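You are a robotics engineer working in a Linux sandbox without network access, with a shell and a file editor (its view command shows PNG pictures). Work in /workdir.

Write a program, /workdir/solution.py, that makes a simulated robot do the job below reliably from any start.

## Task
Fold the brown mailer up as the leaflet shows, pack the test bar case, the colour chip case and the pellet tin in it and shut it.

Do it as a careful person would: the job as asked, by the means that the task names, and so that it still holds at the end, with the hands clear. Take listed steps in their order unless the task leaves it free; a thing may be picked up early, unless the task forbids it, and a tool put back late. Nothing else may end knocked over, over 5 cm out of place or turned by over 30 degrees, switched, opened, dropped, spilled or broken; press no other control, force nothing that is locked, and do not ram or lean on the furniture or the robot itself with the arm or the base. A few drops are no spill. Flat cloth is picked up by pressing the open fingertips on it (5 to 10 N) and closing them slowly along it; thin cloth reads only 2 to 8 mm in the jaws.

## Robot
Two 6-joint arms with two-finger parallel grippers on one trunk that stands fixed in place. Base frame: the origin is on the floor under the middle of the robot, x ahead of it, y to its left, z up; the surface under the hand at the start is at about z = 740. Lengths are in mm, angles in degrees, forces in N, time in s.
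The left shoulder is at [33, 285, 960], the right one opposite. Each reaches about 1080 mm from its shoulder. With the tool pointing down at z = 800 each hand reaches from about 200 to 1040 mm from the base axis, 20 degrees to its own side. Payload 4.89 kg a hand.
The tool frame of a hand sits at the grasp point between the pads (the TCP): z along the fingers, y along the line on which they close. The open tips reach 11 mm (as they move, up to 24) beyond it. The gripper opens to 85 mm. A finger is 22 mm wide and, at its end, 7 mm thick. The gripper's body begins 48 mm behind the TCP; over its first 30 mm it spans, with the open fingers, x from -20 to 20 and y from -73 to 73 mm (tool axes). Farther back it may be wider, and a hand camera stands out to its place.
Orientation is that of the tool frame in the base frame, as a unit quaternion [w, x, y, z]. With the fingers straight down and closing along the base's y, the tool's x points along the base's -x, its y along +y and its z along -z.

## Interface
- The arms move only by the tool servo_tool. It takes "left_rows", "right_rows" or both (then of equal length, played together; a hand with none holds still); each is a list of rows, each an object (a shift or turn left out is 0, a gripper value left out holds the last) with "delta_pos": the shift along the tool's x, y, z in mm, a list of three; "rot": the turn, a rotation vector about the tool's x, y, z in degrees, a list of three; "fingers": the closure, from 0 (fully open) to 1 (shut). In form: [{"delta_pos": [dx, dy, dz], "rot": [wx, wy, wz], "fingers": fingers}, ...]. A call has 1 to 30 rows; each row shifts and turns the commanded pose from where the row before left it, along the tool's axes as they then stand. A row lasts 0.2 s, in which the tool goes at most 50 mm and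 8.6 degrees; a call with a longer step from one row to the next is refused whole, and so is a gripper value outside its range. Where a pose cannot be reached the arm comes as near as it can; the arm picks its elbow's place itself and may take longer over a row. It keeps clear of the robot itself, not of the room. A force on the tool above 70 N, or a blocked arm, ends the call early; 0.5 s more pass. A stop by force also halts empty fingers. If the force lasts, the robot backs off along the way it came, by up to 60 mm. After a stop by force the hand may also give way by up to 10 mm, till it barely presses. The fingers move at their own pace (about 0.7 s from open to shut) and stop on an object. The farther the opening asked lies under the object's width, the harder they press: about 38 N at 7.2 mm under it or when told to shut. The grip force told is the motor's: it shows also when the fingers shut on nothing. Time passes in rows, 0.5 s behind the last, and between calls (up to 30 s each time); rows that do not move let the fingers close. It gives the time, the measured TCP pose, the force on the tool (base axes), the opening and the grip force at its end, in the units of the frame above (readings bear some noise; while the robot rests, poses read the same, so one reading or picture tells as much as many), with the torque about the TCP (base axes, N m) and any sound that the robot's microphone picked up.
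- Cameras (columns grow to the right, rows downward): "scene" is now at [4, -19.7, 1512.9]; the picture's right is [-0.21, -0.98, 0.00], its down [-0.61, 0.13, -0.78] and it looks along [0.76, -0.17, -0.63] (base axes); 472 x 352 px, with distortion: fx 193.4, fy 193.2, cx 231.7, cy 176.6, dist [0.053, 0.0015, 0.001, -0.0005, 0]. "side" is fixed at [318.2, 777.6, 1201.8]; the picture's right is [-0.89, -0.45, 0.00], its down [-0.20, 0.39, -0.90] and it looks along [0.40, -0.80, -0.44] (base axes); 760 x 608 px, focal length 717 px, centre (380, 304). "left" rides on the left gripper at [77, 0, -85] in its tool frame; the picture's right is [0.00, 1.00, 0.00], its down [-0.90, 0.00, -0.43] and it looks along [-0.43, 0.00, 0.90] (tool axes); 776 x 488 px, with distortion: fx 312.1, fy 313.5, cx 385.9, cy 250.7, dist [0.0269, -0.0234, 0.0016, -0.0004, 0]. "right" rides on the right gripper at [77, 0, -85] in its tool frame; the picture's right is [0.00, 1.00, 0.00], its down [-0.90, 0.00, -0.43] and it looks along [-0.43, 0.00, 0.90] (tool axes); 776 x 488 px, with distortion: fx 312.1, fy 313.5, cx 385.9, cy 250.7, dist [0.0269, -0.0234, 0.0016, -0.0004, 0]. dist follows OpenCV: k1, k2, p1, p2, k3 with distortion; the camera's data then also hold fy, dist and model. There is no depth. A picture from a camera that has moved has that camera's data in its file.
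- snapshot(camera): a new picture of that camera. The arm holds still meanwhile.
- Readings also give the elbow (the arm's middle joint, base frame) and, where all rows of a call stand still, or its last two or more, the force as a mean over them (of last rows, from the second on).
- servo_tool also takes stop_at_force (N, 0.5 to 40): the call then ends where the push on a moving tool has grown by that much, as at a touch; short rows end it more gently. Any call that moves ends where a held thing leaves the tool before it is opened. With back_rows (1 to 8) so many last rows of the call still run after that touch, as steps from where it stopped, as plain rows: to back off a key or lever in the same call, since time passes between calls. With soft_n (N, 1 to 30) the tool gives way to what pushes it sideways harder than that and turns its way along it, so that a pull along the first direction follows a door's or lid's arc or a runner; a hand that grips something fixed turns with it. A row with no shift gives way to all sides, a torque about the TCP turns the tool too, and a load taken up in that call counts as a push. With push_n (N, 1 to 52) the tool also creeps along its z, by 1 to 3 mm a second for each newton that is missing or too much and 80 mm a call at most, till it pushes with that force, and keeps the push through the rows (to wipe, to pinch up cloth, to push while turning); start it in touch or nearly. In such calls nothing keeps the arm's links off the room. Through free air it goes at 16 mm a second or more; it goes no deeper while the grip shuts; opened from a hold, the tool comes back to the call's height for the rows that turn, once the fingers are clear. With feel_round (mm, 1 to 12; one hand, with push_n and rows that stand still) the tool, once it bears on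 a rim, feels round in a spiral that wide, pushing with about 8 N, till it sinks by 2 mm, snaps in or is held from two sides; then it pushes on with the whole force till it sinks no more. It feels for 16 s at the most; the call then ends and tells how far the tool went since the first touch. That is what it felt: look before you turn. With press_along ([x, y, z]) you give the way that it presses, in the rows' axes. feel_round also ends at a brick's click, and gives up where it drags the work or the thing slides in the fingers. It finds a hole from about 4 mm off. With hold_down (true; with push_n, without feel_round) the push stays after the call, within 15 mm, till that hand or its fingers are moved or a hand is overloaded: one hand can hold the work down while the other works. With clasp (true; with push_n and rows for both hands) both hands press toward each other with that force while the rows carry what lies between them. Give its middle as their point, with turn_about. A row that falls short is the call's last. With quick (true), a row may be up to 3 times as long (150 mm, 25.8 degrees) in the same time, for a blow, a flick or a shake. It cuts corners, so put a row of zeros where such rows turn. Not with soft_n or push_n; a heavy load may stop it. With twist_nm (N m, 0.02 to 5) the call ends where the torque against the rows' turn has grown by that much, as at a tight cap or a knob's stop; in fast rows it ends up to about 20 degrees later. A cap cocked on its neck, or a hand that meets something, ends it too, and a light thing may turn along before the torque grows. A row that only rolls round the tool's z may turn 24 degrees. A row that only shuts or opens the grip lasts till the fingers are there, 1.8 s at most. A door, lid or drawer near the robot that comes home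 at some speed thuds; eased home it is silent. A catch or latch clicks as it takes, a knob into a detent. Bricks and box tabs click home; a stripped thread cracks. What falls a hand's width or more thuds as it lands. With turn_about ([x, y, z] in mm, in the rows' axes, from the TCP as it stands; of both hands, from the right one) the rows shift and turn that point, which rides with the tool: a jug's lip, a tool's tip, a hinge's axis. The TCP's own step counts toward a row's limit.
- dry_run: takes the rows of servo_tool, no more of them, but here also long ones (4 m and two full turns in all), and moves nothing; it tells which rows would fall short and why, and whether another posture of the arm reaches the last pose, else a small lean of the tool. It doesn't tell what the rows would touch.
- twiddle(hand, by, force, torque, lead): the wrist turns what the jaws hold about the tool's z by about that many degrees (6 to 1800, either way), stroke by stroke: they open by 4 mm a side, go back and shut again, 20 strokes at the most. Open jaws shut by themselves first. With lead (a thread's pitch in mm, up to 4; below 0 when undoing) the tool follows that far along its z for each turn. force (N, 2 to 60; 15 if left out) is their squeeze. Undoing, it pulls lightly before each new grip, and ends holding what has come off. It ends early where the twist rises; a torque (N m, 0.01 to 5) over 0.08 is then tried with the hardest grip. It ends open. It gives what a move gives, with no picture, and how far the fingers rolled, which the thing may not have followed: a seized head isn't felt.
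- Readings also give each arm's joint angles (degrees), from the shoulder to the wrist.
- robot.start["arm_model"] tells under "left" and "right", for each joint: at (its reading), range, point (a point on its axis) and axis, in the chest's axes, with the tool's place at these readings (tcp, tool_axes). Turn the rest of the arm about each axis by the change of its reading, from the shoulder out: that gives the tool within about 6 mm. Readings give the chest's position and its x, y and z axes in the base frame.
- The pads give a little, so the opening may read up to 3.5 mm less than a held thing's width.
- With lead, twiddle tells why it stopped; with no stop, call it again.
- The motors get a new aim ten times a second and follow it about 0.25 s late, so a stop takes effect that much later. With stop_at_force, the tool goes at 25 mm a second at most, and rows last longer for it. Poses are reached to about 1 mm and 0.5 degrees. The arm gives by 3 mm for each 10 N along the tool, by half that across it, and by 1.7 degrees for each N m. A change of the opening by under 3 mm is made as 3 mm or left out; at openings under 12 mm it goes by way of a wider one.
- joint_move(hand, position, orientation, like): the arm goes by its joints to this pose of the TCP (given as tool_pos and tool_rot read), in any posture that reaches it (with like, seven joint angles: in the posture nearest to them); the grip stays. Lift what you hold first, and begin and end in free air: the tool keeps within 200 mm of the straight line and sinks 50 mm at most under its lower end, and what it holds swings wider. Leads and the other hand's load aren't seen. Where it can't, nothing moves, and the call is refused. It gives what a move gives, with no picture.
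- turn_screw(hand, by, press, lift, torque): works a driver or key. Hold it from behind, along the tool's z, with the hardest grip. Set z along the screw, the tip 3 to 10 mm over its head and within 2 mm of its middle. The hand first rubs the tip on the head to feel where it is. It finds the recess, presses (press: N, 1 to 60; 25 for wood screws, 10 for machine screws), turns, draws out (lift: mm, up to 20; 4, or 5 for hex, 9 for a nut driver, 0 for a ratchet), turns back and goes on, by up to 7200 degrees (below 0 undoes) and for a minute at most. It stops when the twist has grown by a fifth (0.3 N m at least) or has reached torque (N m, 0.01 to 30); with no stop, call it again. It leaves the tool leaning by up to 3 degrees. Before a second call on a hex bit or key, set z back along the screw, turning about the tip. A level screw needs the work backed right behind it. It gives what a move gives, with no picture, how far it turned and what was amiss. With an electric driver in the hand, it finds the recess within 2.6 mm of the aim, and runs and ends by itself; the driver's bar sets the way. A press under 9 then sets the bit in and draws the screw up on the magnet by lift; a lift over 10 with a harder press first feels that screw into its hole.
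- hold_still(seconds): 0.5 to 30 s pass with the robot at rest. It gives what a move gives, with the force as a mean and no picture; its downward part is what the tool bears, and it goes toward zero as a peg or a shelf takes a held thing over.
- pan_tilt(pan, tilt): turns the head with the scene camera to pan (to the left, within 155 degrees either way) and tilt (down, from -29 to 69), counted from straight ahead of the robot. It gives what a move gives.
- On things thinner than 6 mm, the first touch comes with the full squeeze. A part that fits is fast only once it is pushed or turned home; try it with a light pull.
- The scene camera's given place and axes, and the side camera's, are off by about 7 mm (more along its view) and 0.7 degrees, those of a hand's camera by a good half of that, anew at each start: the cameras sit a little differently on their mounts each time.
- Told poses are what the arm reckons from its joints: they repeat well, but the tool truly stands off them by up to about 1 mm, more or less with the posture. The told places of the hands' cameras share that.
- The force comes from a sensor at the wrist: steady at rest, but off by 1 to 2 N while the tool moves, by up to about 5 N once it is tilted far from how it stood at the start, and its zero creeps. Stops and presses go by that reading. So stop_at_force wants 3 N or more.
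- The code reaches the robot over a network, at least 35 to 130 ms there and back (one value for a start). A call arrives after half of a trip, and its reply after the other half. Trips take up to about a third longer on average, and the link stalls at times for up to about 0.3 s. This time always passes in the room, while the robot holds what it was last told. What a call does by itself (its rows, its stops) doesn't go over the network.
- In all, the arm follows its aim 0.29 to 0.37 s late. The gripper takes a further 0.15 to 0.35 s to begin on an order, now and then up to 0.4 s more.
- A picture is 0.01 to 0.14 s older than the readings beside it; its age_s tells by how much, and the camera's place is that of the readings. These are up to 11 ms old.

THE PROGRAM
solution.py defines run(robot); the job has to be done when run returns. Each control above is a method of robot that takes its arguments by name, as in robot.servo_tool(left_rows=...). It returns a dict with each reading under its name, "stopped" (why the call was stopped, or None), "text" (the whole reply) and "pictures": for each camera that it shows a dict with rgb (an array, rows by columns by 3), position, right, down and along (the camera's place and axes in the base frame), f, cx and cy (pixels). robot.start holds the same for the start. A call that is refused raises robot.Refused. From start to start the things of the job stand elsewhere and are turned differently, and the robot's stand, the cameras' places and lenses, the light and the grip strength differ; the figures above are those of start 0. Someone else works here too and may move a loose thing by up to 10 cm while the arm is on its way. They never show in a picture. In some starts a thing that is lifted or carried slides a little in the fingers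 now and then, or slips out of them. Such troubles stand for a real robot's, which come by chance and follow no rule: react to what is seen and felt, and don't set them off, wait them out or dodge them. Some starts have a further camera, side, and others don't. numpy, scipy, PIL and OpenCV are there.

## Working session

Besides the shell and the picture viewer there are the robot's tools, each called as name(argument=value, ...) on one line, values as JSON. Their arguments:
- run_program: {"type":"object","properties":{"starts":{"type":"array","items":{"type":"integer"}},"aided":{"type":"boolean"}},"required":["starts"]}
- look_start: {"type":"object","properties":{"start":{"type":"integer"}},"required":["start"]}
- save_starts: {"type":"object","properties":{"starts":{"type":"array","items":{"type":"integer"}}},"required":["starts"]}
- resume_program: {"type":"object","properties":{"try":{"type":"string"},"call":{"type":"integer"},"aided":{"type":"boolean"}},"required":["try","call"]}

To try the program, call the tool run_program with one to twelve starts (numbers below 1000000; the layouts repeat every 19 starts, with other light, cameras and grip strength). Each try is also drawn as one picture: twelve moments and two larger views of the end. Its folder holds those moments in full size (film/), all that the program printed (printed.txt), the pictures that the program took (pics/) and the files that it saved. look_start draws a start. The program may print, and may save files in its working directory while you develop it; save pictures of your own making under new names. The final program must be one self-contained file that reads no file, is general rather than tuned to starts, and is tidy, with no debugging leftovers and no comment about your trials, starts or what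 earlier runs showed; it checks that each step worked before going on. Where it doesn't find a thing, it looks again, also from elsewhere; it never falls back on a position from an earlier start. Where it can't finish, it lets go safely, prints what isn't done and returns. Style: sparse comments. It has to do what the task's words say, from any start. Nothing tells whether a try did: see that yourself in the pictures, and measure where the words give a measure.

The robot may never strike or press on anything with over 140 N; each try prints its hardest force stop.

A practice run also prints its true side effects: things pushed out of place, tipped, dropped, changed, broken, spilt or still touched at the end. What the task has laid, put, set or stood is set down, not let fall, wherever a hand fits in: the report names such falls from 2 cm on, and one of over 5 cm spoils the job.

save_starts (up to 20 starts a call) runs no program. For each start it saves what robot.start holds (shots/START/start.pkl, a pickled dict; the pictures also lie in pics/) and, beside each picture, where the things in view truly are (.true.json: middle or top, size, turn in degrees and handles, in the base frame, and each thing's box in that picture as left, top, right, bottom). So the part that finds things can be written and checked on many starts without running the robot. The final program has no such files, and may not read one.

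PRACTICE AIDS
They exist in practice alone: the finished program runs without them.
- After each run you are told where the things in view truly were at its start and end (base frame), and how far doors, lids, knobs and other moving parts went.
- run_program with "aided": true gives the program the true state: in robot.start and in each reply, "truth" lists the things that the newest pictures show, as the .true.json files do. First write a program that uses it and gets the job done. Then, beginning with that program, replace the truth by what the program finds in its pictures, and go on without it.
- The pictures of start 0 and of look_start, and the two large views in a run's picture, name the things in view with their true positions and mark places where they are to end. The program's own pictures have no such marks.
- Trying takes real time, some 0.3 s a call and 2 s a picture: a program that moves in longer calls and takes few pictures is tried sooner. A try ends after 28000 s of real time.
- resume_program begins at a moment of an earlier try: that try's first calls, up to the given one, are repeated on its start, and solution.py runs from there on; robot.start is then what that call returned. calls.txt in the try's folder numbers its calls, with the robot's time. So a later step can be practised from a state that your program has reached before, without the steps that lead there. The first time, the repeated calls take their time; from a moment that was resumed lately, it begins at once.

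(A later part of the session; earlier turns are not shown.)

```bash
cd /workdir && cat dev/see.py
```

```text
def mirrored(half):
    return half + [(-u, v) for u, v in reversed(half)]


def blank():
    """The flat mailer: for each panel its parent, a point and the axis of its crease, and its outline."""
    panels = {
        'base': (None, None, None, mirrored([(98.3, -56.5), (98.3, 56.5)])),
        'front': ('base', -56.5 * Y, -X, mirrored([(7, -111), (12, -119.7), (95.5, -119.7), (95.5, -56.5)])),
        'back': ('base', 56.5 * Y, X, mirrored([(95.5, 56.5), (95.5, 119.6)])),
        'lid': ('back', 119.6 * Y, X, mirrored([(87.5, 119.6), (87.5, 229)])),
        'tuck': ('lid', 229 * Y, X, mirrored([(82.4, 229), (82.4, 266), (79, 277), (72, 283.5), (62, 286.6)]))}
    ear = [(95, 60), (144, 60), (147.8, 65), (147.8, 102), (123, 115.7), (95, 117.5)]
    wing = [(87, 121.5), (101, 126), (114, 134), (126, 146.5), (141.3, 168.5), (141.3, 204.3), (87, 223)]
    inner = [(168.2, 53.7), (229.8, 51), (229.8, 41), (232, 39), (232, 21), (229.8, 19)]
    for side in SIDES:
        hand = hand_of(side)
        for name, parent, crease, outline in (
                ('front ear', 'front', 95, [(u, -v) for u, v in ear]),
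                ('back ear', 'back', 95, ear),
                ('wall', 'base', 98.3, [(98.3, -58), (161.3, -58), (161.3, 58), (98.3, 58)]),
                ('top', hand + ' wall', 161.3, [(161.3, -54), (168.2, -54), (168.2, 54), (161.3, 54)]),
                ('inner', hand + ' top', 168.2, inner + [(u, -v) for u, v in reversed(inner)]),
                ('wing', 'lid', 87, wing)):
            panels[f'{hand} {name}'] = parent, side * crease * X, -side * Y, [(side * u, v) for u, v in outline]
    return panels


PANELS = blank()
BAR, CHIPS, TIN = 'test bar case', 'colour chip case', 'pellet tin'
SIZES = {BAR: (92, 44, 18), CHIPS: (78, 50, 17), TIN: (52, 52, 18)}
MIDDLE = vec(0, 47, 0)
Thing = namedtuple('Thing', 'place yaw sure')
MOUNTS = {hand: [f'{hand} camera {i}' for i in range(6)] for hand in HANDS}


def edge_marks(outline):
    """Points along an outline, each with its outward normal."""
    corners = np.array(outline, float)
    turn = np.sign(cv2.contourArea(corners.astype(np.float32), True))
    marks = []
    for a, b in zip(corners, np.roll(corners, -1, 0)):
        length, d = np.linalg.norm(b - a), unit(b - a)
        if length > 15:
            marks += [(*(a + d * t), turn * d[1], -turn * d[0]) for t in span(4, length - 4, 5)]
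    return np.array(marks)


MARKS = {name: edge_marks(panel[3]) for name, panel in PANELS.items()}


def placed(state):
    """Axes and origin of each panel in the base frame."""
    frames = {}
    for name, (parent, point, axis, _) in PANELS.items():
        if parent is None:
            frames[name] = rot(Z, state['yaw']), vec(state['x'], state['y'], state['z'] + CARD / 2)
        else:
            (R, t), D = frames[parent], rot(axis, state[name])
            frames[name] = R @ D, t + R @ (point - D @ point)
    return frames


def sample(image, px):
    px = px.astype(np.float32)
    return cv2.remap(np.float32(image), px[..., 0], px[..., 1], cv2.INTER_LINEAR)


def grid(middle, half_x, half_y, step, z):
    x, y = (m + np.arange(-half, half, step) for m, half in zip(middle, (half_x, half_y)))
    return np.stack(np.broadcast_arrays(x[None], y[:, None], z), -1).astype(float)


class Picture:
    def __init__(self, camera, data):
        self.camera, self.data, self.rgb = camera, data, data['rgb'].astype(np.float32)
        self.position = vec(*data['position'])
        self.axes = np.array([data['right'], data['down'], data['along']], float).T
        self.free = np.ones(self.rgb.shape[:2], bool)
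        if camera in HANDS:
            self.free[int(data['cy']) + 55:] = False

    def balance(self, white):
        """Sorts the pixels into card and table, given the table's colour."""
        self.colour = self.rgb / np.float32(white)
        r, g, b = cv2.split(cv2.GaussianBlur(self.colour, (0, 0), 0.8))
        self.light = (r + g + b) / 3 + 1e-3
        self.warmth = self.colour[..., 0] - self.colour[..., 2]
        self.card = (r - b > 0.27 * self.light) & (r - g > 0.15 * self.light) & (self.light > 0.1) & self.free
        self.table = (abs(r - b) < 0.2 * self.light) & (abs(r - g) < 0.12 * self.light) & (self.light > 0.5) & self.free

    def brightest(self, state):
        """The colour of the table top, which is the lightest large thing in a wide view."""
        px = self.project(grid((760, 0), 200, 480, 10, state['z']), state)
        rgb = sample(self.rgb, px)[sample(self.free, px) > 0.9]
        low, high = np.percentile(rgb[:, 2], (55, 85))
        return np.median(rgb[(rgb[:, 2] >= low) & (rgb[:, 2] <= high)], 0)

    def eye(self, state):
        if self.camera not in MOUNTS:
            return self.position, self.axes
        fix = vec(*(state[k] for k in MOUNTS[self.camera]))
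        return self.position + self.axes @ fix[:3], self.axes @ cv2.Rodrigues(np.radians(fix[3:]))[0]

    def project(self, points, state):
        position, axes = self.eye(state)
        p, data = (points - position) @ axes, self.data
        depth = np.maximum(p[..., 2], 1e-3)
        x, y = np.clip(p[..., 0] / depth, -1.8, 1.8), np.clip(p[..., 1] / depth, -1.4, 1.4)
        k1, k2, p1, p2, k3 = data.get('dist', [0] * 5)
        r2 = np.minimum(x * x + y * y, 2.6)
        grow = 1 + r2 * (k1 + r2 * (k2 + r2 * k3))
        x, y = x * grow + 2 * p1 * x * y + p2 * (r2 + 2 * x * x), y * grow + 2 * p2 * x * y + p1 * (r2 + 2 * y * y)
        return np.stack([data['f'] * x + data['cx'], data.get('fy', data['f']) * y + data['cy']], -1)

    def face(self, frame, flat):
        """Points on the side of a panel that this camera sees."""
        R, t = frame
        return np.asarray(flat) @ R[:, :2].T + t + R[:, 2] * np.sign((self.position - t) @ R[:, 2]) * CARD / 2

    def silhouette(self, state, frames):
        mask = np.zeros(self.free.shape, np.uint8)
        for name, panel in PANELS.items():
            px = self.project(self.face(frames[name], panel[3]), state)
            cv2.fillPoly(mask, [np.round(px * 8).astype(np.int32)], 1, shift=3)
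        return mask

    def misfit(self, state, frames):
        """The number of pixels that speak against a state, less those that speak for it."""
        mask = self.silhouette(state, frames).view(bool)
        return np.count_nonzero(mask & self.table) - np.count_nonzero(mask & self.card)

    def edges(self, state, frames, within):
        """Finds the card's edge near each mark on the outline: marks, their normals and the edge's offset."""
        mask = self.silhouette(state, frames).astype(np.float32)
        steps = np.arange(-within - 5, within + 5.1, 0.5)
        found, tried = {}, 0
        for name, marks in MARKS.items():
            at = lambda flat: self.project(self.face(frames[name], flat), state)
            px, along = at(marks[:, :2]), at(marks[:, :2] + marks[:, [3, 2]] * (-1, 1))
            normal = (along - px)[:, ::-1] * (1, -1)
            normal /= np.linalg.norm(normal, axis=1, keepdims=True) + 1e-9
            normal *= np.sign(((at(marks[:, :2] + marks[:, 2:]) - px) * normal).sum(1))[:, None]
            line = lambda image, d: sample(image, px[:, None] + normal[:, None] * d[:, None])
            outer = (line(mask, vec(2, 4, 7)).max(1) < 0.5) & (line(mask, vec(-2, -4)).min(1) > 0.5)
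            outer &= line(self.free, vec(-5, 5)).min(1) > 0.9
            if not outer.any():
                continue
            card, table, warmth = (line(image, steps) for image in (self.card, self.table, self.warmth))
            fall = np.maximum(warmth[:, :-2] - warmth[:, 2:], 0)
            rows = []
            for i in np.flatnonzero(outer):
                ends = [k for k in np.flatnonzero((card[i, :-1] >= 0.5) & (card[i, 1:] < 0.5))
                        if 9 < k < len(steps) - 10 and card[i, k - 5] > 0.5 and table[i, k + 9] > 0.5]
                tried += card[i].max() > 0.5 or table[i].max() > 0.5
                if ends:
                    k = min(ends, key=lambda k: abs(steps[k]))
                    weight = fall[i, k - 6:k + 4] ** 2 + 1e-9
                    offset = weight @ steps[k - 5:k + 5] / weight.sum()
                    rows.append((*marks[i, :2], *normal[i], px[i] @ normal[i] + offset))
            if rows:
                found[name] = np.array(rows)
        return found, tried


def settle(state, errors, loose, scale, rounds=3):
    """Robust least squares over the loose entries of a state; loose maps each to its guess and spread."""
    keys = list(loose)
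    guess, spread = np.array([loose[k] for k in keys], float).T
    for _ in range(rounds):
        e = errors(state)
        J = np.array([(errors({**state, k: state[k] + 0.02}) - e) / 0.02 for k in keys]).T
        weight = 0.3 / (1 + (e / scale) ** 2)
        off = (vec(*(state[k] for k in keys)) - guess) / spread ** 2
        step = np.linalg.solve(J.T @ (J * weight[:, None]) + np.diag(spread ** -2), J.T @ (e * weight) + off)
        state = {**state, **{k: state[k] - d for k, d in zip(keys, step)}}
    return state


def fit(pictures, state, spreads, searches=(12, 6, 3, 2)):
    """Lays the mailer's outline on the pictures; gives the state and the share of the outline that was met."""
    loose = {k: (state[k], s) for k, s in spreads.items()}
    for within in searches:
        frames = placed(state)
        edges = [picture.edges(state, frames, within) for picture in pictures]

        def errors(state):
            frames = placed(state)
            return np.concatenate([(picture.project(picture.face(frames[name], rows[:, :2]), state) * rows[:, 2:4]).sum(1)
                                   - rows[:, 4] for picture, (found, _) in zip(pictures, edges) for name, rows in found.items()])
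        if sum(len(rows) for found, _ in edges for rows in found.values()) < 20:
            return state, 0.0
        state = settle(state, errors, loose, within / 4)
    return state, np.count_nonzero(abs(errors(state)) < 1.2) / sum(tried for _, tried in edges)


def scan(pictures, state, key, values):
    """Tries values for one entry of a state and keeps the best; a change has to pay."""
    def cost(value):
        trial = {**state, key: value}
        frames = placed(trial)
        return sum(picture.misfit(trial, frames) for picture in pictures) + 8 * abs(value - state[key])
    return {**state, key: min(values, key=cost)}


def find_edge(picture, state):
    """How far ahead the table begins."""
    points = grid((600, 0), 330, 420, 3, state['z'])
    top = sample(picture.table | picture.card & (picture.light > 0.45), picture.project(points, state)) > 0.5
    top = cv2.morphologyEx(np.uint8(top), cv2.MORPH_OPEN, np.ones((1, 15), np.uint8))
    return float(np.median(points[0, top.argmax(1), 0]))


def find_blank(picture, state):
    """The place of the flat mailer, roughly, or None."""
    points = grid((740, 0), 420, 520, 4, state['z'])
    card = sample(picture.card & (picture.light > 0.4), picture.project(points, state)) > 0.5
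    count, labels, stats, _ = cv2.connectedComponentsWithStats(np.uint8(card))
    if count < 2 or stats[1:, 4].max() * 16 < 40000:
        return None
    middle = points[labels == 1 + stats[1:, 4].argmax()].mean(0)

    def turned(yaw):
        x, y, _ = middle - rot(Z, yaw) @ MIDDLE
        return {**state, 'x': x, 'y': y, 'yaw': yaw}
    return hunt([picture], min(map(turned, range(-180, 180, 6)), key=lambda s: picture.misfit(s, placed(s))), 0.3)


def hunt(pictures, state, width=1.0):
    """Searches for a mailer that is not where it was thought to be."""
    for share in (width, width / 2, width / 4):
        for key, size in (('x', 130), ('y', 130), ('yaw', 30)):
            state = scan(pictures, state, key, state[key] + share * size * np.linspace(-1, 1, 15))
    return state


def find_case(picture, state, name, points):
    length, width, height = SIZES[name]
    r, g, b = cv2.split(cv2.GaussianBlur(picture.colour, (0, 0), 0.6))
    tint = np.minimum(b - g, b - r) if name == BAR else np.minimum(g - r, g - b)
    painted = (tint > (0.3 if name == BAR else 0.17) * picture.light) & (picture.light > 0.1)
    step = points[0, 1, 0] - points[0, 0, 0]
    shadows = []
    for z in (1, height - 1):
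        mask = np.uint8(sample(painted, picture.project(points + z * Z, state)) > 0.5)
        count, labels = cv2.connectedComponents(cv2.dilate(mask, np.ones((int(18 / step),) * 2, np.uint8)))
        if count < 2:
            return None
        largest = 1 + np.bincount(labels[mask > 0], minlength=count)[1:].argmax()
        hull = cv2.convexHull(cv2.findNonZero(mask * (labels == largest)))
        shadows.append(cv2.fillConvexPoly(np.zeros_like(mask), hull, 1) > 0)
    # What the case covers both at its foot and at its top is its footprint.
    inside = points[shadows[0] & shadows[1]][:, :2]
    if len(inside) * step ** 2 < 0.4 * length * width:
        return None
    (x, y), (a, b), turn = cv2.minAreaRect(np.float32(inside))
    error = max(abs(max(a, b) + step - length), abs(min(a, b) + step - width))
    return Thing(vec(x, y, state['z']), turn if a > b else turn + 90, error < 7)


def find_tin(picture, state, points):
    """The bare lid mirrors the room, so the tin is known by a faint circle round a white label with a coloured band."""
    step = points[0, 1, 0] - points[0, 0, 0]
    length, _, height = SIZES[TIN]
    px = picture.project(points + height * Z, state)
    blur = lambda image, mm: cv2.GaussianBlur(image, (0, 0), mm / step)
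    mean = lambda image, weights: cv2.filter2D(image, -1, weights / np.abs(weights).sum())
    colour = blur(sample(picture.colour, px), 0.8)
    light = colour.mean(2) + 0.05
    layers = np.log(light), np.ptp(colour, axis=2) / light
    n = int(length / 2 / step) + 3
    y, x = np.mgrid[-n:n + 1, -n:n + 1] * step
    disc = np.hypot(x, y) < length / 2 - 2
    spreads = [np.sqrt(mean(layer ** 2, disc) - mean(layer, disc) ** 2 + 0.05 ** 2) for layer in layers]

    def label(turn):
        c, s = cs(turn)
        along, across = abs(x * c + y * s), y * c - x * s
        paper = (along < 20) & (abs(across) < 13.7)
        band = paper & (across > 8.7)
        text = (along < 9) & (abs(across - 2.5) < 4.5) | (along < 16) & (abs(across + 7.5) < 2.5)
        wanted = [disc * (w - w[disc].mean()) / w[disc].std() / disc.sum() for w in (0.6 * paper - 0.7 * band - 0.7 * text, 1.0 * band)]
        return np.prod([np.maximum(cv2.filter2D(layer, -1, w), 0) / s for layer, w, s in zip(layers, wanted, spreads)], 0)
    down, across = np.gradient(layers[0], step)
    strength = blur(across ** 2 + down ** 2, 1.2) + 0.02 ** 2
    ring, angle = np.exp(-(np.hypot(x, y) - length / 2) ** 2), 2 * np.arctan2(y, x)
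    rim = (mean(blur(across ** 2 - down ** 2, 1.2) / strength, ring * np.cos(angle))
           + mean(blur(2 * across * down, 1.2) / strength, ring * np.sin(angle)))
    score = np.max([label(turn) for turn in range(0, 360, 10)], 0) * rim
    score *= (mean(layers[1], disc) < 0.22) & (mean(sample(picture.free, px), disc) > 0.99)
    best = np.unravel_index(score.argmax(), score.shape)
    return Thing(points[best], None, True) if score[best] > 0.32 else None


def find_thing(picture, state, name, points):
    return find_tin(picture, state, points) if name == TIN else find_case(picture, state, name, points)


def find_spots(picture, state, points):
    """Rough places of the things to pack: the bluest spot, the greenest, and a grey one that is darker than the table."""
    step = points[0, 1, 0] - points[0, 0, 0]
    disc = lambda mm: cv2.getStructuringElement(cv2.MORPH_ELLIPSE, (2 * round(mm / step / 2) + 1,) * 2)
    mean = lambda image, mm: cv2.filter2D(np.float32(image), -1, disc(mm) / disc(mm).sum(), borderType=cv2.BORDER_REPLICATE)
    px = picture.project(points + 12 * Z, state)
    seen = sample(picture.free, px) > 0.99
    colour, light = sample(picture.colour, px), sample(picture.light, px)
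    r, g, b = cv2.split(mean(colour, 80) / (mean(light, 80)[..., None] + 0.05))
    card = cv2.dilate(np.uint8(sample(picture.card, px) > 0.5), disc(10)) > 0
    dark = np.clip(1 - light / (cv2.morphologyEx(light, cv2.MORPH_CLOSE, disc(90)) + 1e-3), 0, 0.4) * ~card
    blue, green = 2 * np.minimum(b - g, b - r), 4 * np.minimum(g - r, g - b)
    grey = 3 * (mean(dark, 60) - mean(dark, 130)) - 3 * np.maximum(np.maximum(blue, green) - 0.03, 0)
    grey -= 10 * mean(light < 0.25, 100) + (mean(light, 130) < 0.55)
    spots = {}
    for name, score in ((BAR, blue), (CHIPS, green), (TIN, grey)):
        best = np.unravel_index((score * seen).argmax(), score.shape)
        if score[best] > 0.1:
            spots[name] = points[best]
    return spots


class Eyes:
    """Knows where the mailer is, how far each crease is bent and how the hands' cameras truly sit."""

    def __init__(self, robot):
        self.robot, self.whites = robot, {}
        self.state = dict.fromkeys([*PANELS, *MOUNTS['left'], *MOUNTS['right'], 'x', 'y', 'yaw'], 0.0)
        self.state['z'] = 740.0

    def take(self, camera):
        picture = Picture(camera, self.robot.snapshot(camera=camera)['pictures'][camera])
        if camera not in self.whites:
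            self.whites[camera] = picture.brightest(self.state)
        picture.balance(self.whites[camera])
        return picture

    def calibrate(self, pictures):
        spreads = {'x': 20, 'y': 20, 'yaw': 10}
        state, _ = fit(pictures, hunt(pictures[:2], self.state), spreads, (16, 8))
        for keys in MOUNTS.values():
            spreads.update(zip(keys, (3, 3, 7, 0.4, 0.4, 0.4)))
        state, share = fit(pictures, state, spreads, (12, 6, 3, 2, 2))
        if share < 0.65:
            raise Trouble('the mailer was not made out')
        self.state = state

    def track(self, pictures, expected):
        """Measures the mailer anew; expected holds a guess for each crease that has been worked since."""
        guess = {**self.state, **expected}
        spreads = {'x': 5, 'y': 5, 'yaw': 3, **{k: 6 for k in PANELS if k in expected or abs(guess[k]) > 3}}

        def refine(state):
            for key in expected:
                state = scan(pictures, state, key, [state[key], *range(-45, 126, 5)])
            return fit(pictures, state, spreads)
        state, share = refine(guess)
        if share < 0.6:
            state, share = max((state, share), refine(hunt(pictures, guess)), key=lambda result: result[1])
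        self.share = share
        if share < 0.4:
            raise Trouble('the mailer was not made out')
        self.state = state
```

```bash
cd /workdir && sed -n 292,392p dev/job.py; cat dev/dbg.py; cat B; cat LC; cat LS
```

```text
        far, near = self.stations()
        poses = self.route(far) + [(vec(near + MIDDLE[1], 0, place[2]), -90)]
        outline = np.concatenate([marks[:, :2] for marks in MARKS.values()]) - MIDDLE[:2]
        return min(np.linalg.norm(outline - ((place - middle) @ rot(Z, yaw))[:2], axis=1).min() for middle, yaw in poses)

    def in_the_way(self, name, place, margin):
        stretch = np.linalg.norm(place[:2] - SHOULDERS[self.side_for(place)])
        return self.room(place) < np.hypot(*SIZES[name][:2]) / 2 + margin or stretch > 920 - margin

    def parking(self, name, place):
        side, view = self.side_for(place), self.table_view
        spots = grid((self.edge + 210, -side * 400), 131, 121, 20, place[2]).reshape(-1, 3)
        for spot in sorted(spots, key=lambda spot: np.linalg.norm(spot - place)):
            patch = grid(spot - self.bias, 70, 70, 10, spot[2])
            empty = (sample(view.table, view.project(patch, self.state)) > 0.5) | (np.linalg.norm(patch - place, axis=-1) < 70)
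            apart = all(np.linalg.norm(spot - other) > 140 for key, other in self.places.items() if key != name)
            if apart and empty.mean() > 0.9 and not self.in_the_way(name, spot, 90):
                return spot
        raise Trouble(f'no free place for the {name}')

    def put_aside(self, name, attempt):
        thing = self.seek(name)
        if self.in_the_way(name, thing.place, 75):
            shift = self.local(self.parking(name, thing.place)) - self.local(thing.place)
            side = self.pick(name, thing)
            p, R = self.arms.at(hand_of(side))
            self.carry(name, side, [(p + 24 * Z, R, None), (p + shift + 24 * Z, R, None), (p + shift + 8 * Z, R, None)])
            self.set_down(side, 8, 16)
            self.arms.shift(hand_of(side), 150 * Z)
            self.places[name] = thing.place + self.arms.axes @ shift
            thing = self.seek(name)
        return not self.in_the_way(name, thing.place, 75)

    def slide(self, x):
        """Slides the blank along its route as far as one hold of two fingertips allows."""
        route = self.route(x)
        spots = [spot for name, spot in PRESS_SPOTS if abs(self.state[name]) < 5]
        tracks = [np.array([middle + rot(Z, yaw) @ (spot - MIDDLE) for middle, yaw in route]) for spot in spots]

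        def merit(pair):
            good = pair[0][:, 1] - pair[1][:, 1] > 190
            for side, track in zip(SIDES, pair):
                good &= (track[:, 0] > max(self.edge + 30, 410)) & (np.linalg.norm(track[:, :2] - SHOULDERS[side], axis=1) < 855)
            apart = np.linalg.norm(pair[0][0] - pair[1][0])
            return int(np.cumprod(good).sum()) * (apart > 290), apart
        pair = max(((a, b) for a in tracks for b in tracks), key=merit)
        count = merit(pair)[0]
        if count < 2:
            raise Trouble('no hold for sliding the mailer')

        def ways(steps, height):
            return {hand_of(side): [tip(self.local(track[i]) + height * Z, lean(side * X, 8)) for i in steps]
                    for side, track in zip(SIDES, pair)}
        self.arms.move(ways([0], 160))
        self.arms.move(ways([0], 14))
        self.arms.move(ways([0], DEPTH), step=4, rest=1)
        self.arms.move(ways(range(count), DEPTH), step=STEP, rest=1, **OPT)
        self.arms.move(ways([count - 1], 14), step=5)
        self.arms.move(ways([count - 1], 220))
        middle, self.state['yaw'] = route[count - 1]
        self.state['x'], self.state['y'], _ = middle - rot(Z, self.state['yaw']) @ MIDDLE
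        self.set_frame()
        self.look()

    def lay_straight(self, x, attempt):
        self.let_go()
        self.look()
        for _ in range(6):
            if abs(self.state['x'] - x) < 7 and abs(self.state['y']) < 25 and abs(wrap(self.state['yaw'] + 90)) < 3:
                return True
            self.slide(x)


class Folding(Handling):
    """The steps of the leaflet. Card springs back, so each crease is bent well past its angle and held there."""

    def floor_at(self, side, p, R, out):
        """Lowers one fingertip onto the table at p; gives its height there."""
        hand = hand_of(side)
        self.go(side, pad(p + 50 * Z, R, out), pad(p + 6 * Z, R, out))
        if not self.arms.feel(hand, -12 * Z):
            raise Trouble('the table was not felt')
        height = (self.arms.at(hand)[0] - pad(p, R, out)[0])[2] - 0.4
        if height > 3.5:
            raise Trouble('the finger came down on something')
        return height

    def preload(self, side, at, out, force):
        """Pushes on the card's edge until friction will lift it; gives the depth that it took."""
        hand = hand_of(side)
        self.go(side, at(-6), step=2, rest=2)
        zero, depth = self.arms.force(hand), 1.0
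        for _ in range(6):
            self.go(side, at(depth), step=2, rest=2)
            missing = force - (self.arms.force(hand) - zero) @ out
            if missing < 0.15 * force:
                return depth
            depth += min(missing / 3, 3.5)
        raise Trouble('the edge of the card was not felt')

    def get_under(self, side, *way):

import time, pickle
np.set_printoptions(precision=1, suppress=True, linewidth=220)
_log=open('log.txt','w'); _print=print
def print(*a): _print(*a,file=_log,flush=True)
TH={}; SPY=[None]
class Spy:
    def __init__(s,r,n=0): s.r=r; s.start=r.start; s.Refused=r.Refused; s.n=n; s.last=r.start; SPY[0]=s; s.t=r.start.get('time',0)
    def __getattr__(s,k):
        def f(**kw):
            o=getattr(s.r,k)(**kw); s.n+=1; s.last=o; s.t=o.get('time',s.t)
            if k=='snapshot': TH.update({t['name'].replace('brown mailer ',''):{**t,'n':s.n} for t in o.get('truth',[])})
            if o.get('stopped') and 'as much as was asked' not in o['stopped']: print('  !! STOP',s.n,o['stopped'][:110])
            if o.get('heard'): print('  SOUND',s.n,o['heard'])
            if k!='snapshot' and 'left_ft_force' in o:
                print('   c',s.n,k[:5],f"t={s.t:.0f}",*(f"{h[0]}:{JOB[0].arms.local((vec(*o[h+'_tool_pos']),np.eye(3)))[0]} F={JOB[0].arms.axes.T@vec(*o[h+'_ft_force'])} o={o[h+'_opening']}" for h in HANDS if h+'_rows' in kw or k!='servo_tool'),'touch' if o.get('stopped') else '',
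                      *(f"{TN[n]}={t['now']:.0f}" for n,t in ((t['name'].replace('brown mailer ',''),t) for t in o.get('truth',[])) if n in TN and TN[n] in JOB[0].worked))
            return o
        return f
JOB=[None]
TN={'front wall':'front','back wall':'back','lid':'lid','tuck flap':'tuck'}
for h in HANDS: TN.update({f'{h} front ear':f'{h} front ear',f'{h} back ear':f'{h} back ear',f'{h} outer wall':f'{h} wall',f'{h} wall top':f'{h} top',f'{h} inner wall':f'{h} inner',f'{h} lid wing':f'{h} wing'})
def ab(n): return ''.join(w[0] for w in n.split()).upper()+('g' if 'wing' in n else '') if ' ' in n else n
def report(tag,st,share,keys):
    m=TH.get('brown mailer'); tr={TN[n]:t['now'] for n,t in TH.items() if n in TN and t['n']>SPY[0].n-2}
    o=f"  {tag} #{SPY[0].n} q={share:.2f} at={vec(st['x'],st['y'],st['yaw'])}"
    if m and m['n']>SPY[0].n-2: o+=f" err={vec(st['x']-m['centre'][0],st['y']-m['centre'][1],wrap(st['yaw']-m['yaw']))}"
    o+=' '+' '.join(f"{ab(k)}={st[k]:.0f}"+(f"/{tr[k]:.0f}" if k in tr else '') for k in PANELS if k in keys or abs(st[k]-tr.get(k,st[k]))>4)
    print(o)
def hook(cls,name,after):
    old=getattr(cls,name)
    def f(s,*a,**k):
        r=old(s,*a,**k); after(s,r,*a); return r
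    setattr(cls,name,f)
def _tracked(s,r,P,e):
    report('look',s.state,s.share,e); LOOKS.append((SPY[0].n,[p.camera for p in P],e,dict(s.state),{n:t for n,t in TH.items() if t['n']>SPY[0].n-2},dict(s.whites))); pickle.dump(LOOKS,open('looks.pkl','wb'))
LOOKS=[]
hook(Eyes,'track',_tracked)
hook(Eyes,'calibrate',lambda s,r,P:(report('cal',s.state,1,()),print('  z',s.state['z'],*(vec(*(s.state[k] for k in MOUNTS[h])) for h in HANDS))))
def _thing(s,r,name,*a):
    t=TH.get(name)
    print('  see',SPY[0].n,name[:4],r and (s.local(r.place)[:2],r.sure),r and t and ((r.place-t['centre'])[:2],r.yaw is not None and round(wrap(r.yaw-t['yaw'],180),1),t['centre'][2],t['tilt']))
hook(Handling,'close_look',_thing)
hook(Handling,'note_spots',lambda s,r,p:print('  spots edge',round(s.edge),{k[:4]:((v-TH[k]['centre'])[:2] if k in TH else v[:2]) for k,v in s.places.items()}))
_achieve=Bench.achieve
SKIP=[None]
def achieve(s,what,*a,**k):
    if SKIP[0] and SKIP[0]!=what: return
    SKIP[0]=None
    print('STEP',what,'call',SPY[0].n,f't={SPY[0].t:.0f}')
    d={k:v for k,v in vars(s).items() if k not in('arms','eyes','table_view')}
    SAVED[what]=pickle.dumps((SPY[0].n,d,s.eyes.state,s.eyes.whites,s.arms.aim,s.arms.origin,s.arms.axes)); pickle.dump(SAVED,open('saved.pkl','wb'))
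    if what==globals().get('UNTIL'): raise SystemExit
    return _achieve(s,what,*a,**k)
SAVED={}
Bench.achieve=achieve
_init=Bench.__init__
def init(s,robot):
    _init(s,robot); JOB[0]=s
    if 'RESUME' in globals():
        n,d,s.eyes.state,s.eyes.whites,s.arms.aim,s.arms.origin,s.arms.axes=pickle.loads(RESUME[1]); vars(s).update(d); SKIP[0]=RESUME[0]; SPY[0].n=n
Bench.__init__=init
_run=run
def run(robot):
    t=time.time()
    try: _run(Spy(robot))
    except SystemExit: pass
    print('END',f't={SPY[0].t:.0f} real={time.time()-t:.0f}')
#!/usr/bin/env python3
# ./B [final] [until=STEP] [from=RUN:STEP]
import sys,pickle,ast
src=''.join(open(f'/workdir/dev/{f}.py').read() for f in ('core','see','job'))
if 'final' not in sys.argv:
    src+=open('/workdir/dev/dbg.py').read()
    for a in sys.argv[1:]:
        k,v=a.split('=',1)
        if k=='until': src+=f'UNTIL={v!r}\n'
        if k=='from':
            r,w,*as_=v.split(':'); S=pickle.load(open(f'/workdir/runs/{r}/saved.pkl','rb')); w=[x for x in S if w in x][0]
            src+=f'RESUME={(as_[0] if as_ else w,S[w])!r}\n'; print(w,'call',pickle.loads(S[w])[0])
        if k=='with': src+=open(f'/workdir/dev/{v}.py').read()
ast.parse(src); open('/workdir/solution.py','w').write(src)
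#!/bin/bash
# ./LC run from to : calls in a range, short
awk -v a=$2 -v b=$3 '{n=-1; if ($1=="c") n=$2; if (n>=a) on=1; if (n>b) exit; if (on) print}' /workdir/runs/$1/log.txt | sed 's/ servo//; s/left /l./g; s/right /r./g; s/  */ /g' | cut -c1-${4:-150}
#!/usr/bin/env python3
# ./LS [run prefix]: only what is unusual
import sys,glob,re,os
P=sys.argv[1] if len(sys.argv)>1 else sorted(os.listdir('/workdir/runs'))[-1].split('_')[0]
for D in sorted(glob.glob(f'/workdir/runs/{P}*')):
    print('==',os.path.basename(D)); step=''; qs=[]
    for l in open(D+'/log.txt'):
        l=l.rstrip()
        if l.startswith('STEP'): step=l; continue
        if l.startswith(('   c ','  z ','  spots','  cal')) or 'click, click' in l: continue
        if l.startswith('  see'):
            m=re.search(r'\) \(array\(\[ *(\S+) *, *(\S+) *\]',l)
            if m and max(abs(float(m[1])),abs(float(m[2])))<3.5 and 'np.False_' not in l: continue
        if l.startswith('  look'):
            q=float(re.search(r'q=(\S+)',l)[1]); qs.append(q); m=re.search(r'err=\[(.*?)\]',l)
            big=m and max(abs(float(x)) for x in m[1].split())>2.1
            off=any(abs(float(a)-float(b))>7 and not k.endswith('E') for k,a,b in re.findall(r'(\w+)=(-?\d+)/(-?\d+)',l))
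            if q>=0.6 and not big and not off: continue
        if 'left the tool' in l and 'tuck' in step: continue
        if step: print(step); step=''
        print(l[:150].replace('array','').replace('np.',''))
    os.system(f'grep -A14 Traceback {D}/printed.txt | tail -5')
os.system('date')
```

```bash
cd /workdir && ls runs | tail -30
```

```text
023_start3
024_start3
025_start3
026_start3
027_start3
028_start3
029_start3
030_start3
031_start3
032_start1
032_start11
032_start15
033_start1
034_start1
034_start16
034_start6
035_start1
035_start16
035_start3
035_start6
036_start3
037_start0
037_start11
037_start15
037_start2
037_start4
037_start8
038_start15
038_start2
038_start8
```

```bash
cd /workdir && sed -n 392,420p dev/job.py; grep -n -A28 "def lift_lid" dev_ok036/job.py; grep -n -A24 "def back_wall" dev_ok036/job.py
```

```text
    def get_under(self, side, *way):
        if self.go(side, *way, step=4, stop_at_force=7):
            raise Trouble('the finger did not get under the card')

    def front_wall(self, attempt):
        self.worked = ['front', *ears('front')]
        self.hold(-1, (15, 34, CARD), lean(-X, 33, -X), 50, drag=-3 * Y)
        R, z0 = lean(-Y, 6, X), 0

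        def at(depth, angle=0, u=25, behind=0):
            c, s = cs(angle)
            return pad(vec(u, -56.5 - (63 - depth) * c - behind * s, z0 + (63 - depth) * s - behind * c), R, -Y)
        self.go(1, home(1), pad(vec(200, -128, 150), R, -Y))
        if self.state['front'] < 15:
            z0 = self.floor_at(1, vec(25, -128, 0), R, -Y)
            depth = self.preload(1, at, -Y, 15 + 2 * attempt)
            self.go(1, *(at(depth, a) for a in span(2, 36, 2)), rest=4)
            self.go(1, *(at(depth * a / 36, a) for a in span(33, 18, 3)), at(-3, 16), at(-12, 16))
        else:
            self.go(1, at(-40, 30, 50))
        R = lean(-Y, 35, X)
        self.go(1, at(-12, 5, 50), step=10)
        self.get_under(1, at(9, 7, 50))
        self.go(1, *(at(11, a, 50, 2) for a in span(10, 163, 6)))
        self.arms.wait(8)
        self.go(1, *(at(11, a, 50, 2) for a in span(155, 75, 8)), at(-20, 75, 50, 2))
        self.look({'front': 90, **dict.fromkeys(ears('front'), -30)})
        return self.state['front'] > 80

423:    def lift_lid(self, attempt):
424-        self.worked = ['back', 'lid']
425-        self.hold_floor(-1)
426-
427-        def edge(depth, angle=0):
428-            (v, z), slope = lid_end(angle, 11)
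429-            return pad(vec(82.4 - depth, v, z - CARD / 2 + z0), rot(X, slope / 2) @ lean(X, 6), X)
430-        self.go(1, home(1))
431-        R = lean(X, 55)
432-        if self.state['back'] < 9:
433-            z0 = self.floor_at(1, vec(90, 250, 0), lean(X, 6), X)
434-            depth = self.preload(1, edge, X, 5 + attempt)
435-            self.go(1, *(edge(depth + a / 14, a) for a in span(1, 31, 2)), step=10, rest=4)
436-            self.go(1, *(edge(depth + 1, a) for a in span(28, 16, 3)), edge(-2, 14), edge(-14, 14), step=10)
437-            self.go(1, pad(vec(100, 246, 40), R, X), step=15)
438-        else:
439-            self.go(1, pad(vec(230, 246, 100), R, X), pad(vec(170, 246, 14), R, X))
440-        self.go(1, pad(vec(90, 246, 12), R, X), step=15)
441-        self.get_under(1, pad(vec(64, 246, 12), R, X))
442-        self.go(1, *(under_lid(a) for a in span(10, 68, 5)), step=20, rest=5)
443-        self.go(1, *(under_lid(a) for a in span(62, 22, 7)), under_lid(22, 170))
444-        self.look({'back': 32, 'lid': 0})
445-        return self.state['back'] > 22
446-
447-    def back_wall(self, attempt):
448-        self.worked = ['back', 'lid', *ears('back')]
449-        self.hold(-1, (-178, 0, CARD), lean(-X, 30, -X), 50, OPEN)
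450-
451-        def wall(angle):
447:    def back_wall(self, attempt):
448-        self.worked = ['back', 'lid', *ears('back')]
449-        self.hold(-1, (-178, 0, CARD), lean(-X, 30, -X), 50, OPEN)
450-
451-        def wall(angle):
452-            c, s = cs(angle)
453-            normal, late = vec(0, s, -c), np.clip((angle - 95) / 45, 0, 1)
454-            R = lean(vec(*cs(35 + 20 * late), 0), 65 - 32 * late, vec(*cs(20 * late - 55), 0))
455-            off = 1.3 + abs(normal @ R) @ (11, 5, 0)
456-            return tip(vec(72 - 10 * late, 56.5 + 50 * c, 1.3 + 50 * s) + normal * off, R)
457-        self.go(1, home(1))
458-        if self.state['back'] < 58:
459-            low = max(self.state['back'] - 14, 10)
460-            self.go(1, under_lid(low, 200), under_lid(low, 100))
461-            self.get_under(1, under_lid(low))
462-            self.go(1, *(under_lid(a) for a in span(low, 134, 6)), step=20, rest=10)
463-            self.go(1, *(under_lid(a) for a in span(128, 58, 7)), under_lid(58, 170))
464-        p, R, _ = wall(50)
465-        self.go(1, *((p + d, R, 0) for d in ((170, 40, 90), (110, 30, 10), (30, 20, 0))))
466-        self.go(1, *(wall(a) for a in [*span(55, 150, 6), *span(152, 161, 2)]), step=20)
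467-        self.arms.wait(9)
468-        self.go(1, *(wall(a) for a in span(150, 70, 8)), (p + (110, 0, 20), R, 0), (p + (200, 0, 100), R, 0))
469-        self.look({'back': 87, 'lid': 0, **dict.fromkeys(ears('back'), -30)})
470-        return self.state['back'] > 78
471-
```

```bash
cd /workdir && ./LS 038; grep -n STEP runs/038_start8/log.txt
```

```text
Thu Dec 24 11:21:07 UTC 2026
== 038_start15
STEP lay the mailer straight call 50 t=88
lay the mailer straight: the mailer was not made out
lay the mailer straight: the mailer was not made out
lay the mailer straight: the mailer was not made out
lay the mailer straight: the mailer was not made out
Not done: could not lay the mailer straight; the steps after it are left undone too.
END t=141 real=147
== 038_start2
STEP lay the mailer straight call 62 t=109
EXP -2 16 {} 50 ok 0.68
EXP -2 16 {} -50 ok 0.67
EXP -2 8 {} 50 ok 0.75
EXP -2 8 {} -50 ok 0.81
EXP 0 8 {} 50 ok 0.67
EXP 0 8 {} -50 ok 0.69
  !! STOP 152 stopped in row 4 (right hand): the force on the tool passed its limit at 70 N (the readings are from after the
lay the mailer straight: the mailer was not made out
lay the mailer straight: the mailer was not made out
lay the mailer straight: the mailer was not made out
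lay the mailer straight: the mailer was not made out
Not done: could not lay the mailer straight; the steps after it are left undone too.
END t=327 real=361
== 038_start8
STEP make room beside the pellet tin call 22 t=42
make room beside the pellet tin: the pellet tin was not gripped squarely
  see 40 pell None None
STEP lay the mailer straight call 70 t=124
EXP -2 16 {} 50 ok 0.63
EXP -2 16 {} -50 ok 0.7
EXP -2 8 {} 50 ok 0.69
EXP -2 8 {} -50 ok 0.69
EXP 0 8 {} 50 ok 0.61
EXP 0 8 {} -50 STOP 0.57
EXP -6 8 {} 50 ok 0.79
EXP -6 8 {} -50 ok 0.83
EXP -2 5 {'stop_at_force': 25} 50 ok 0.09
EXP -2 5 {'stop_at_force': 25} -50 ok 0.43
STEP lift the lid off the table call 264 t=498
lift the lid off the table: not yet done
  look #295 q=0.59 at=[636.    0.8 -90.7] err=[ 0.  -0.2 -0.7] back=-0/14
STEP raise the back wall call 309 t=602
  !! STOP 319 stopped in row 12 (right hand): the force on the tool passed its limit at 70 N (the readings are from after th
raise the back wall: stopped in row 12 (right hand): the force on the tool passed its limit at 70 N (the readings are from after the stop); the comman
  look #333 q=0.59 at=[635.3   0.8 -90.6] err=[-0.7 -0.2 -0.6] back=-1/18
raise the back wall: the finger did not get under the card
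  look #350 q=0.59 at=[636.5   0.6 -90.6] err=[ 0.5 -0.4 -0.6] back=-1/19
  !! STOP 352 stopped in row 12 (right hand): the force on the tool passed its limit at 70 N (the readings are from after th
raise the back wall: stopped in row 12 (right hand): the force on the tool passed its limit at 70 N (the readings are from after the stop); the comman
  look #366 q=0.57 at=[636.1   2.  -90.2] err=[-0.9  0.  -0.2] back=-2/19 lid=15/0 LFE=-27/-32
raise the back wall: the finger did not get under the card
Not done: could not raise the back wall; the steps after it are left undone too.
END t=761 real=782
1:STEP find the mailer call 0 t=0
15:STEP make room beside the test bar case call 19 t=37
19:STEP make room beside the pellet tin call 22 t=42
54:STEP make room beside the colour chip case call 56 t=99
69:STEP lay the mailer straight call 70 t=124
209:STEP raise the front wall call 218 t=394
233:STEP draw the mailer nearer call 241 t=460
254:STEP lift the lid off the table call 264 t=498
300:STEP raise the back wall call 309 t=602
```

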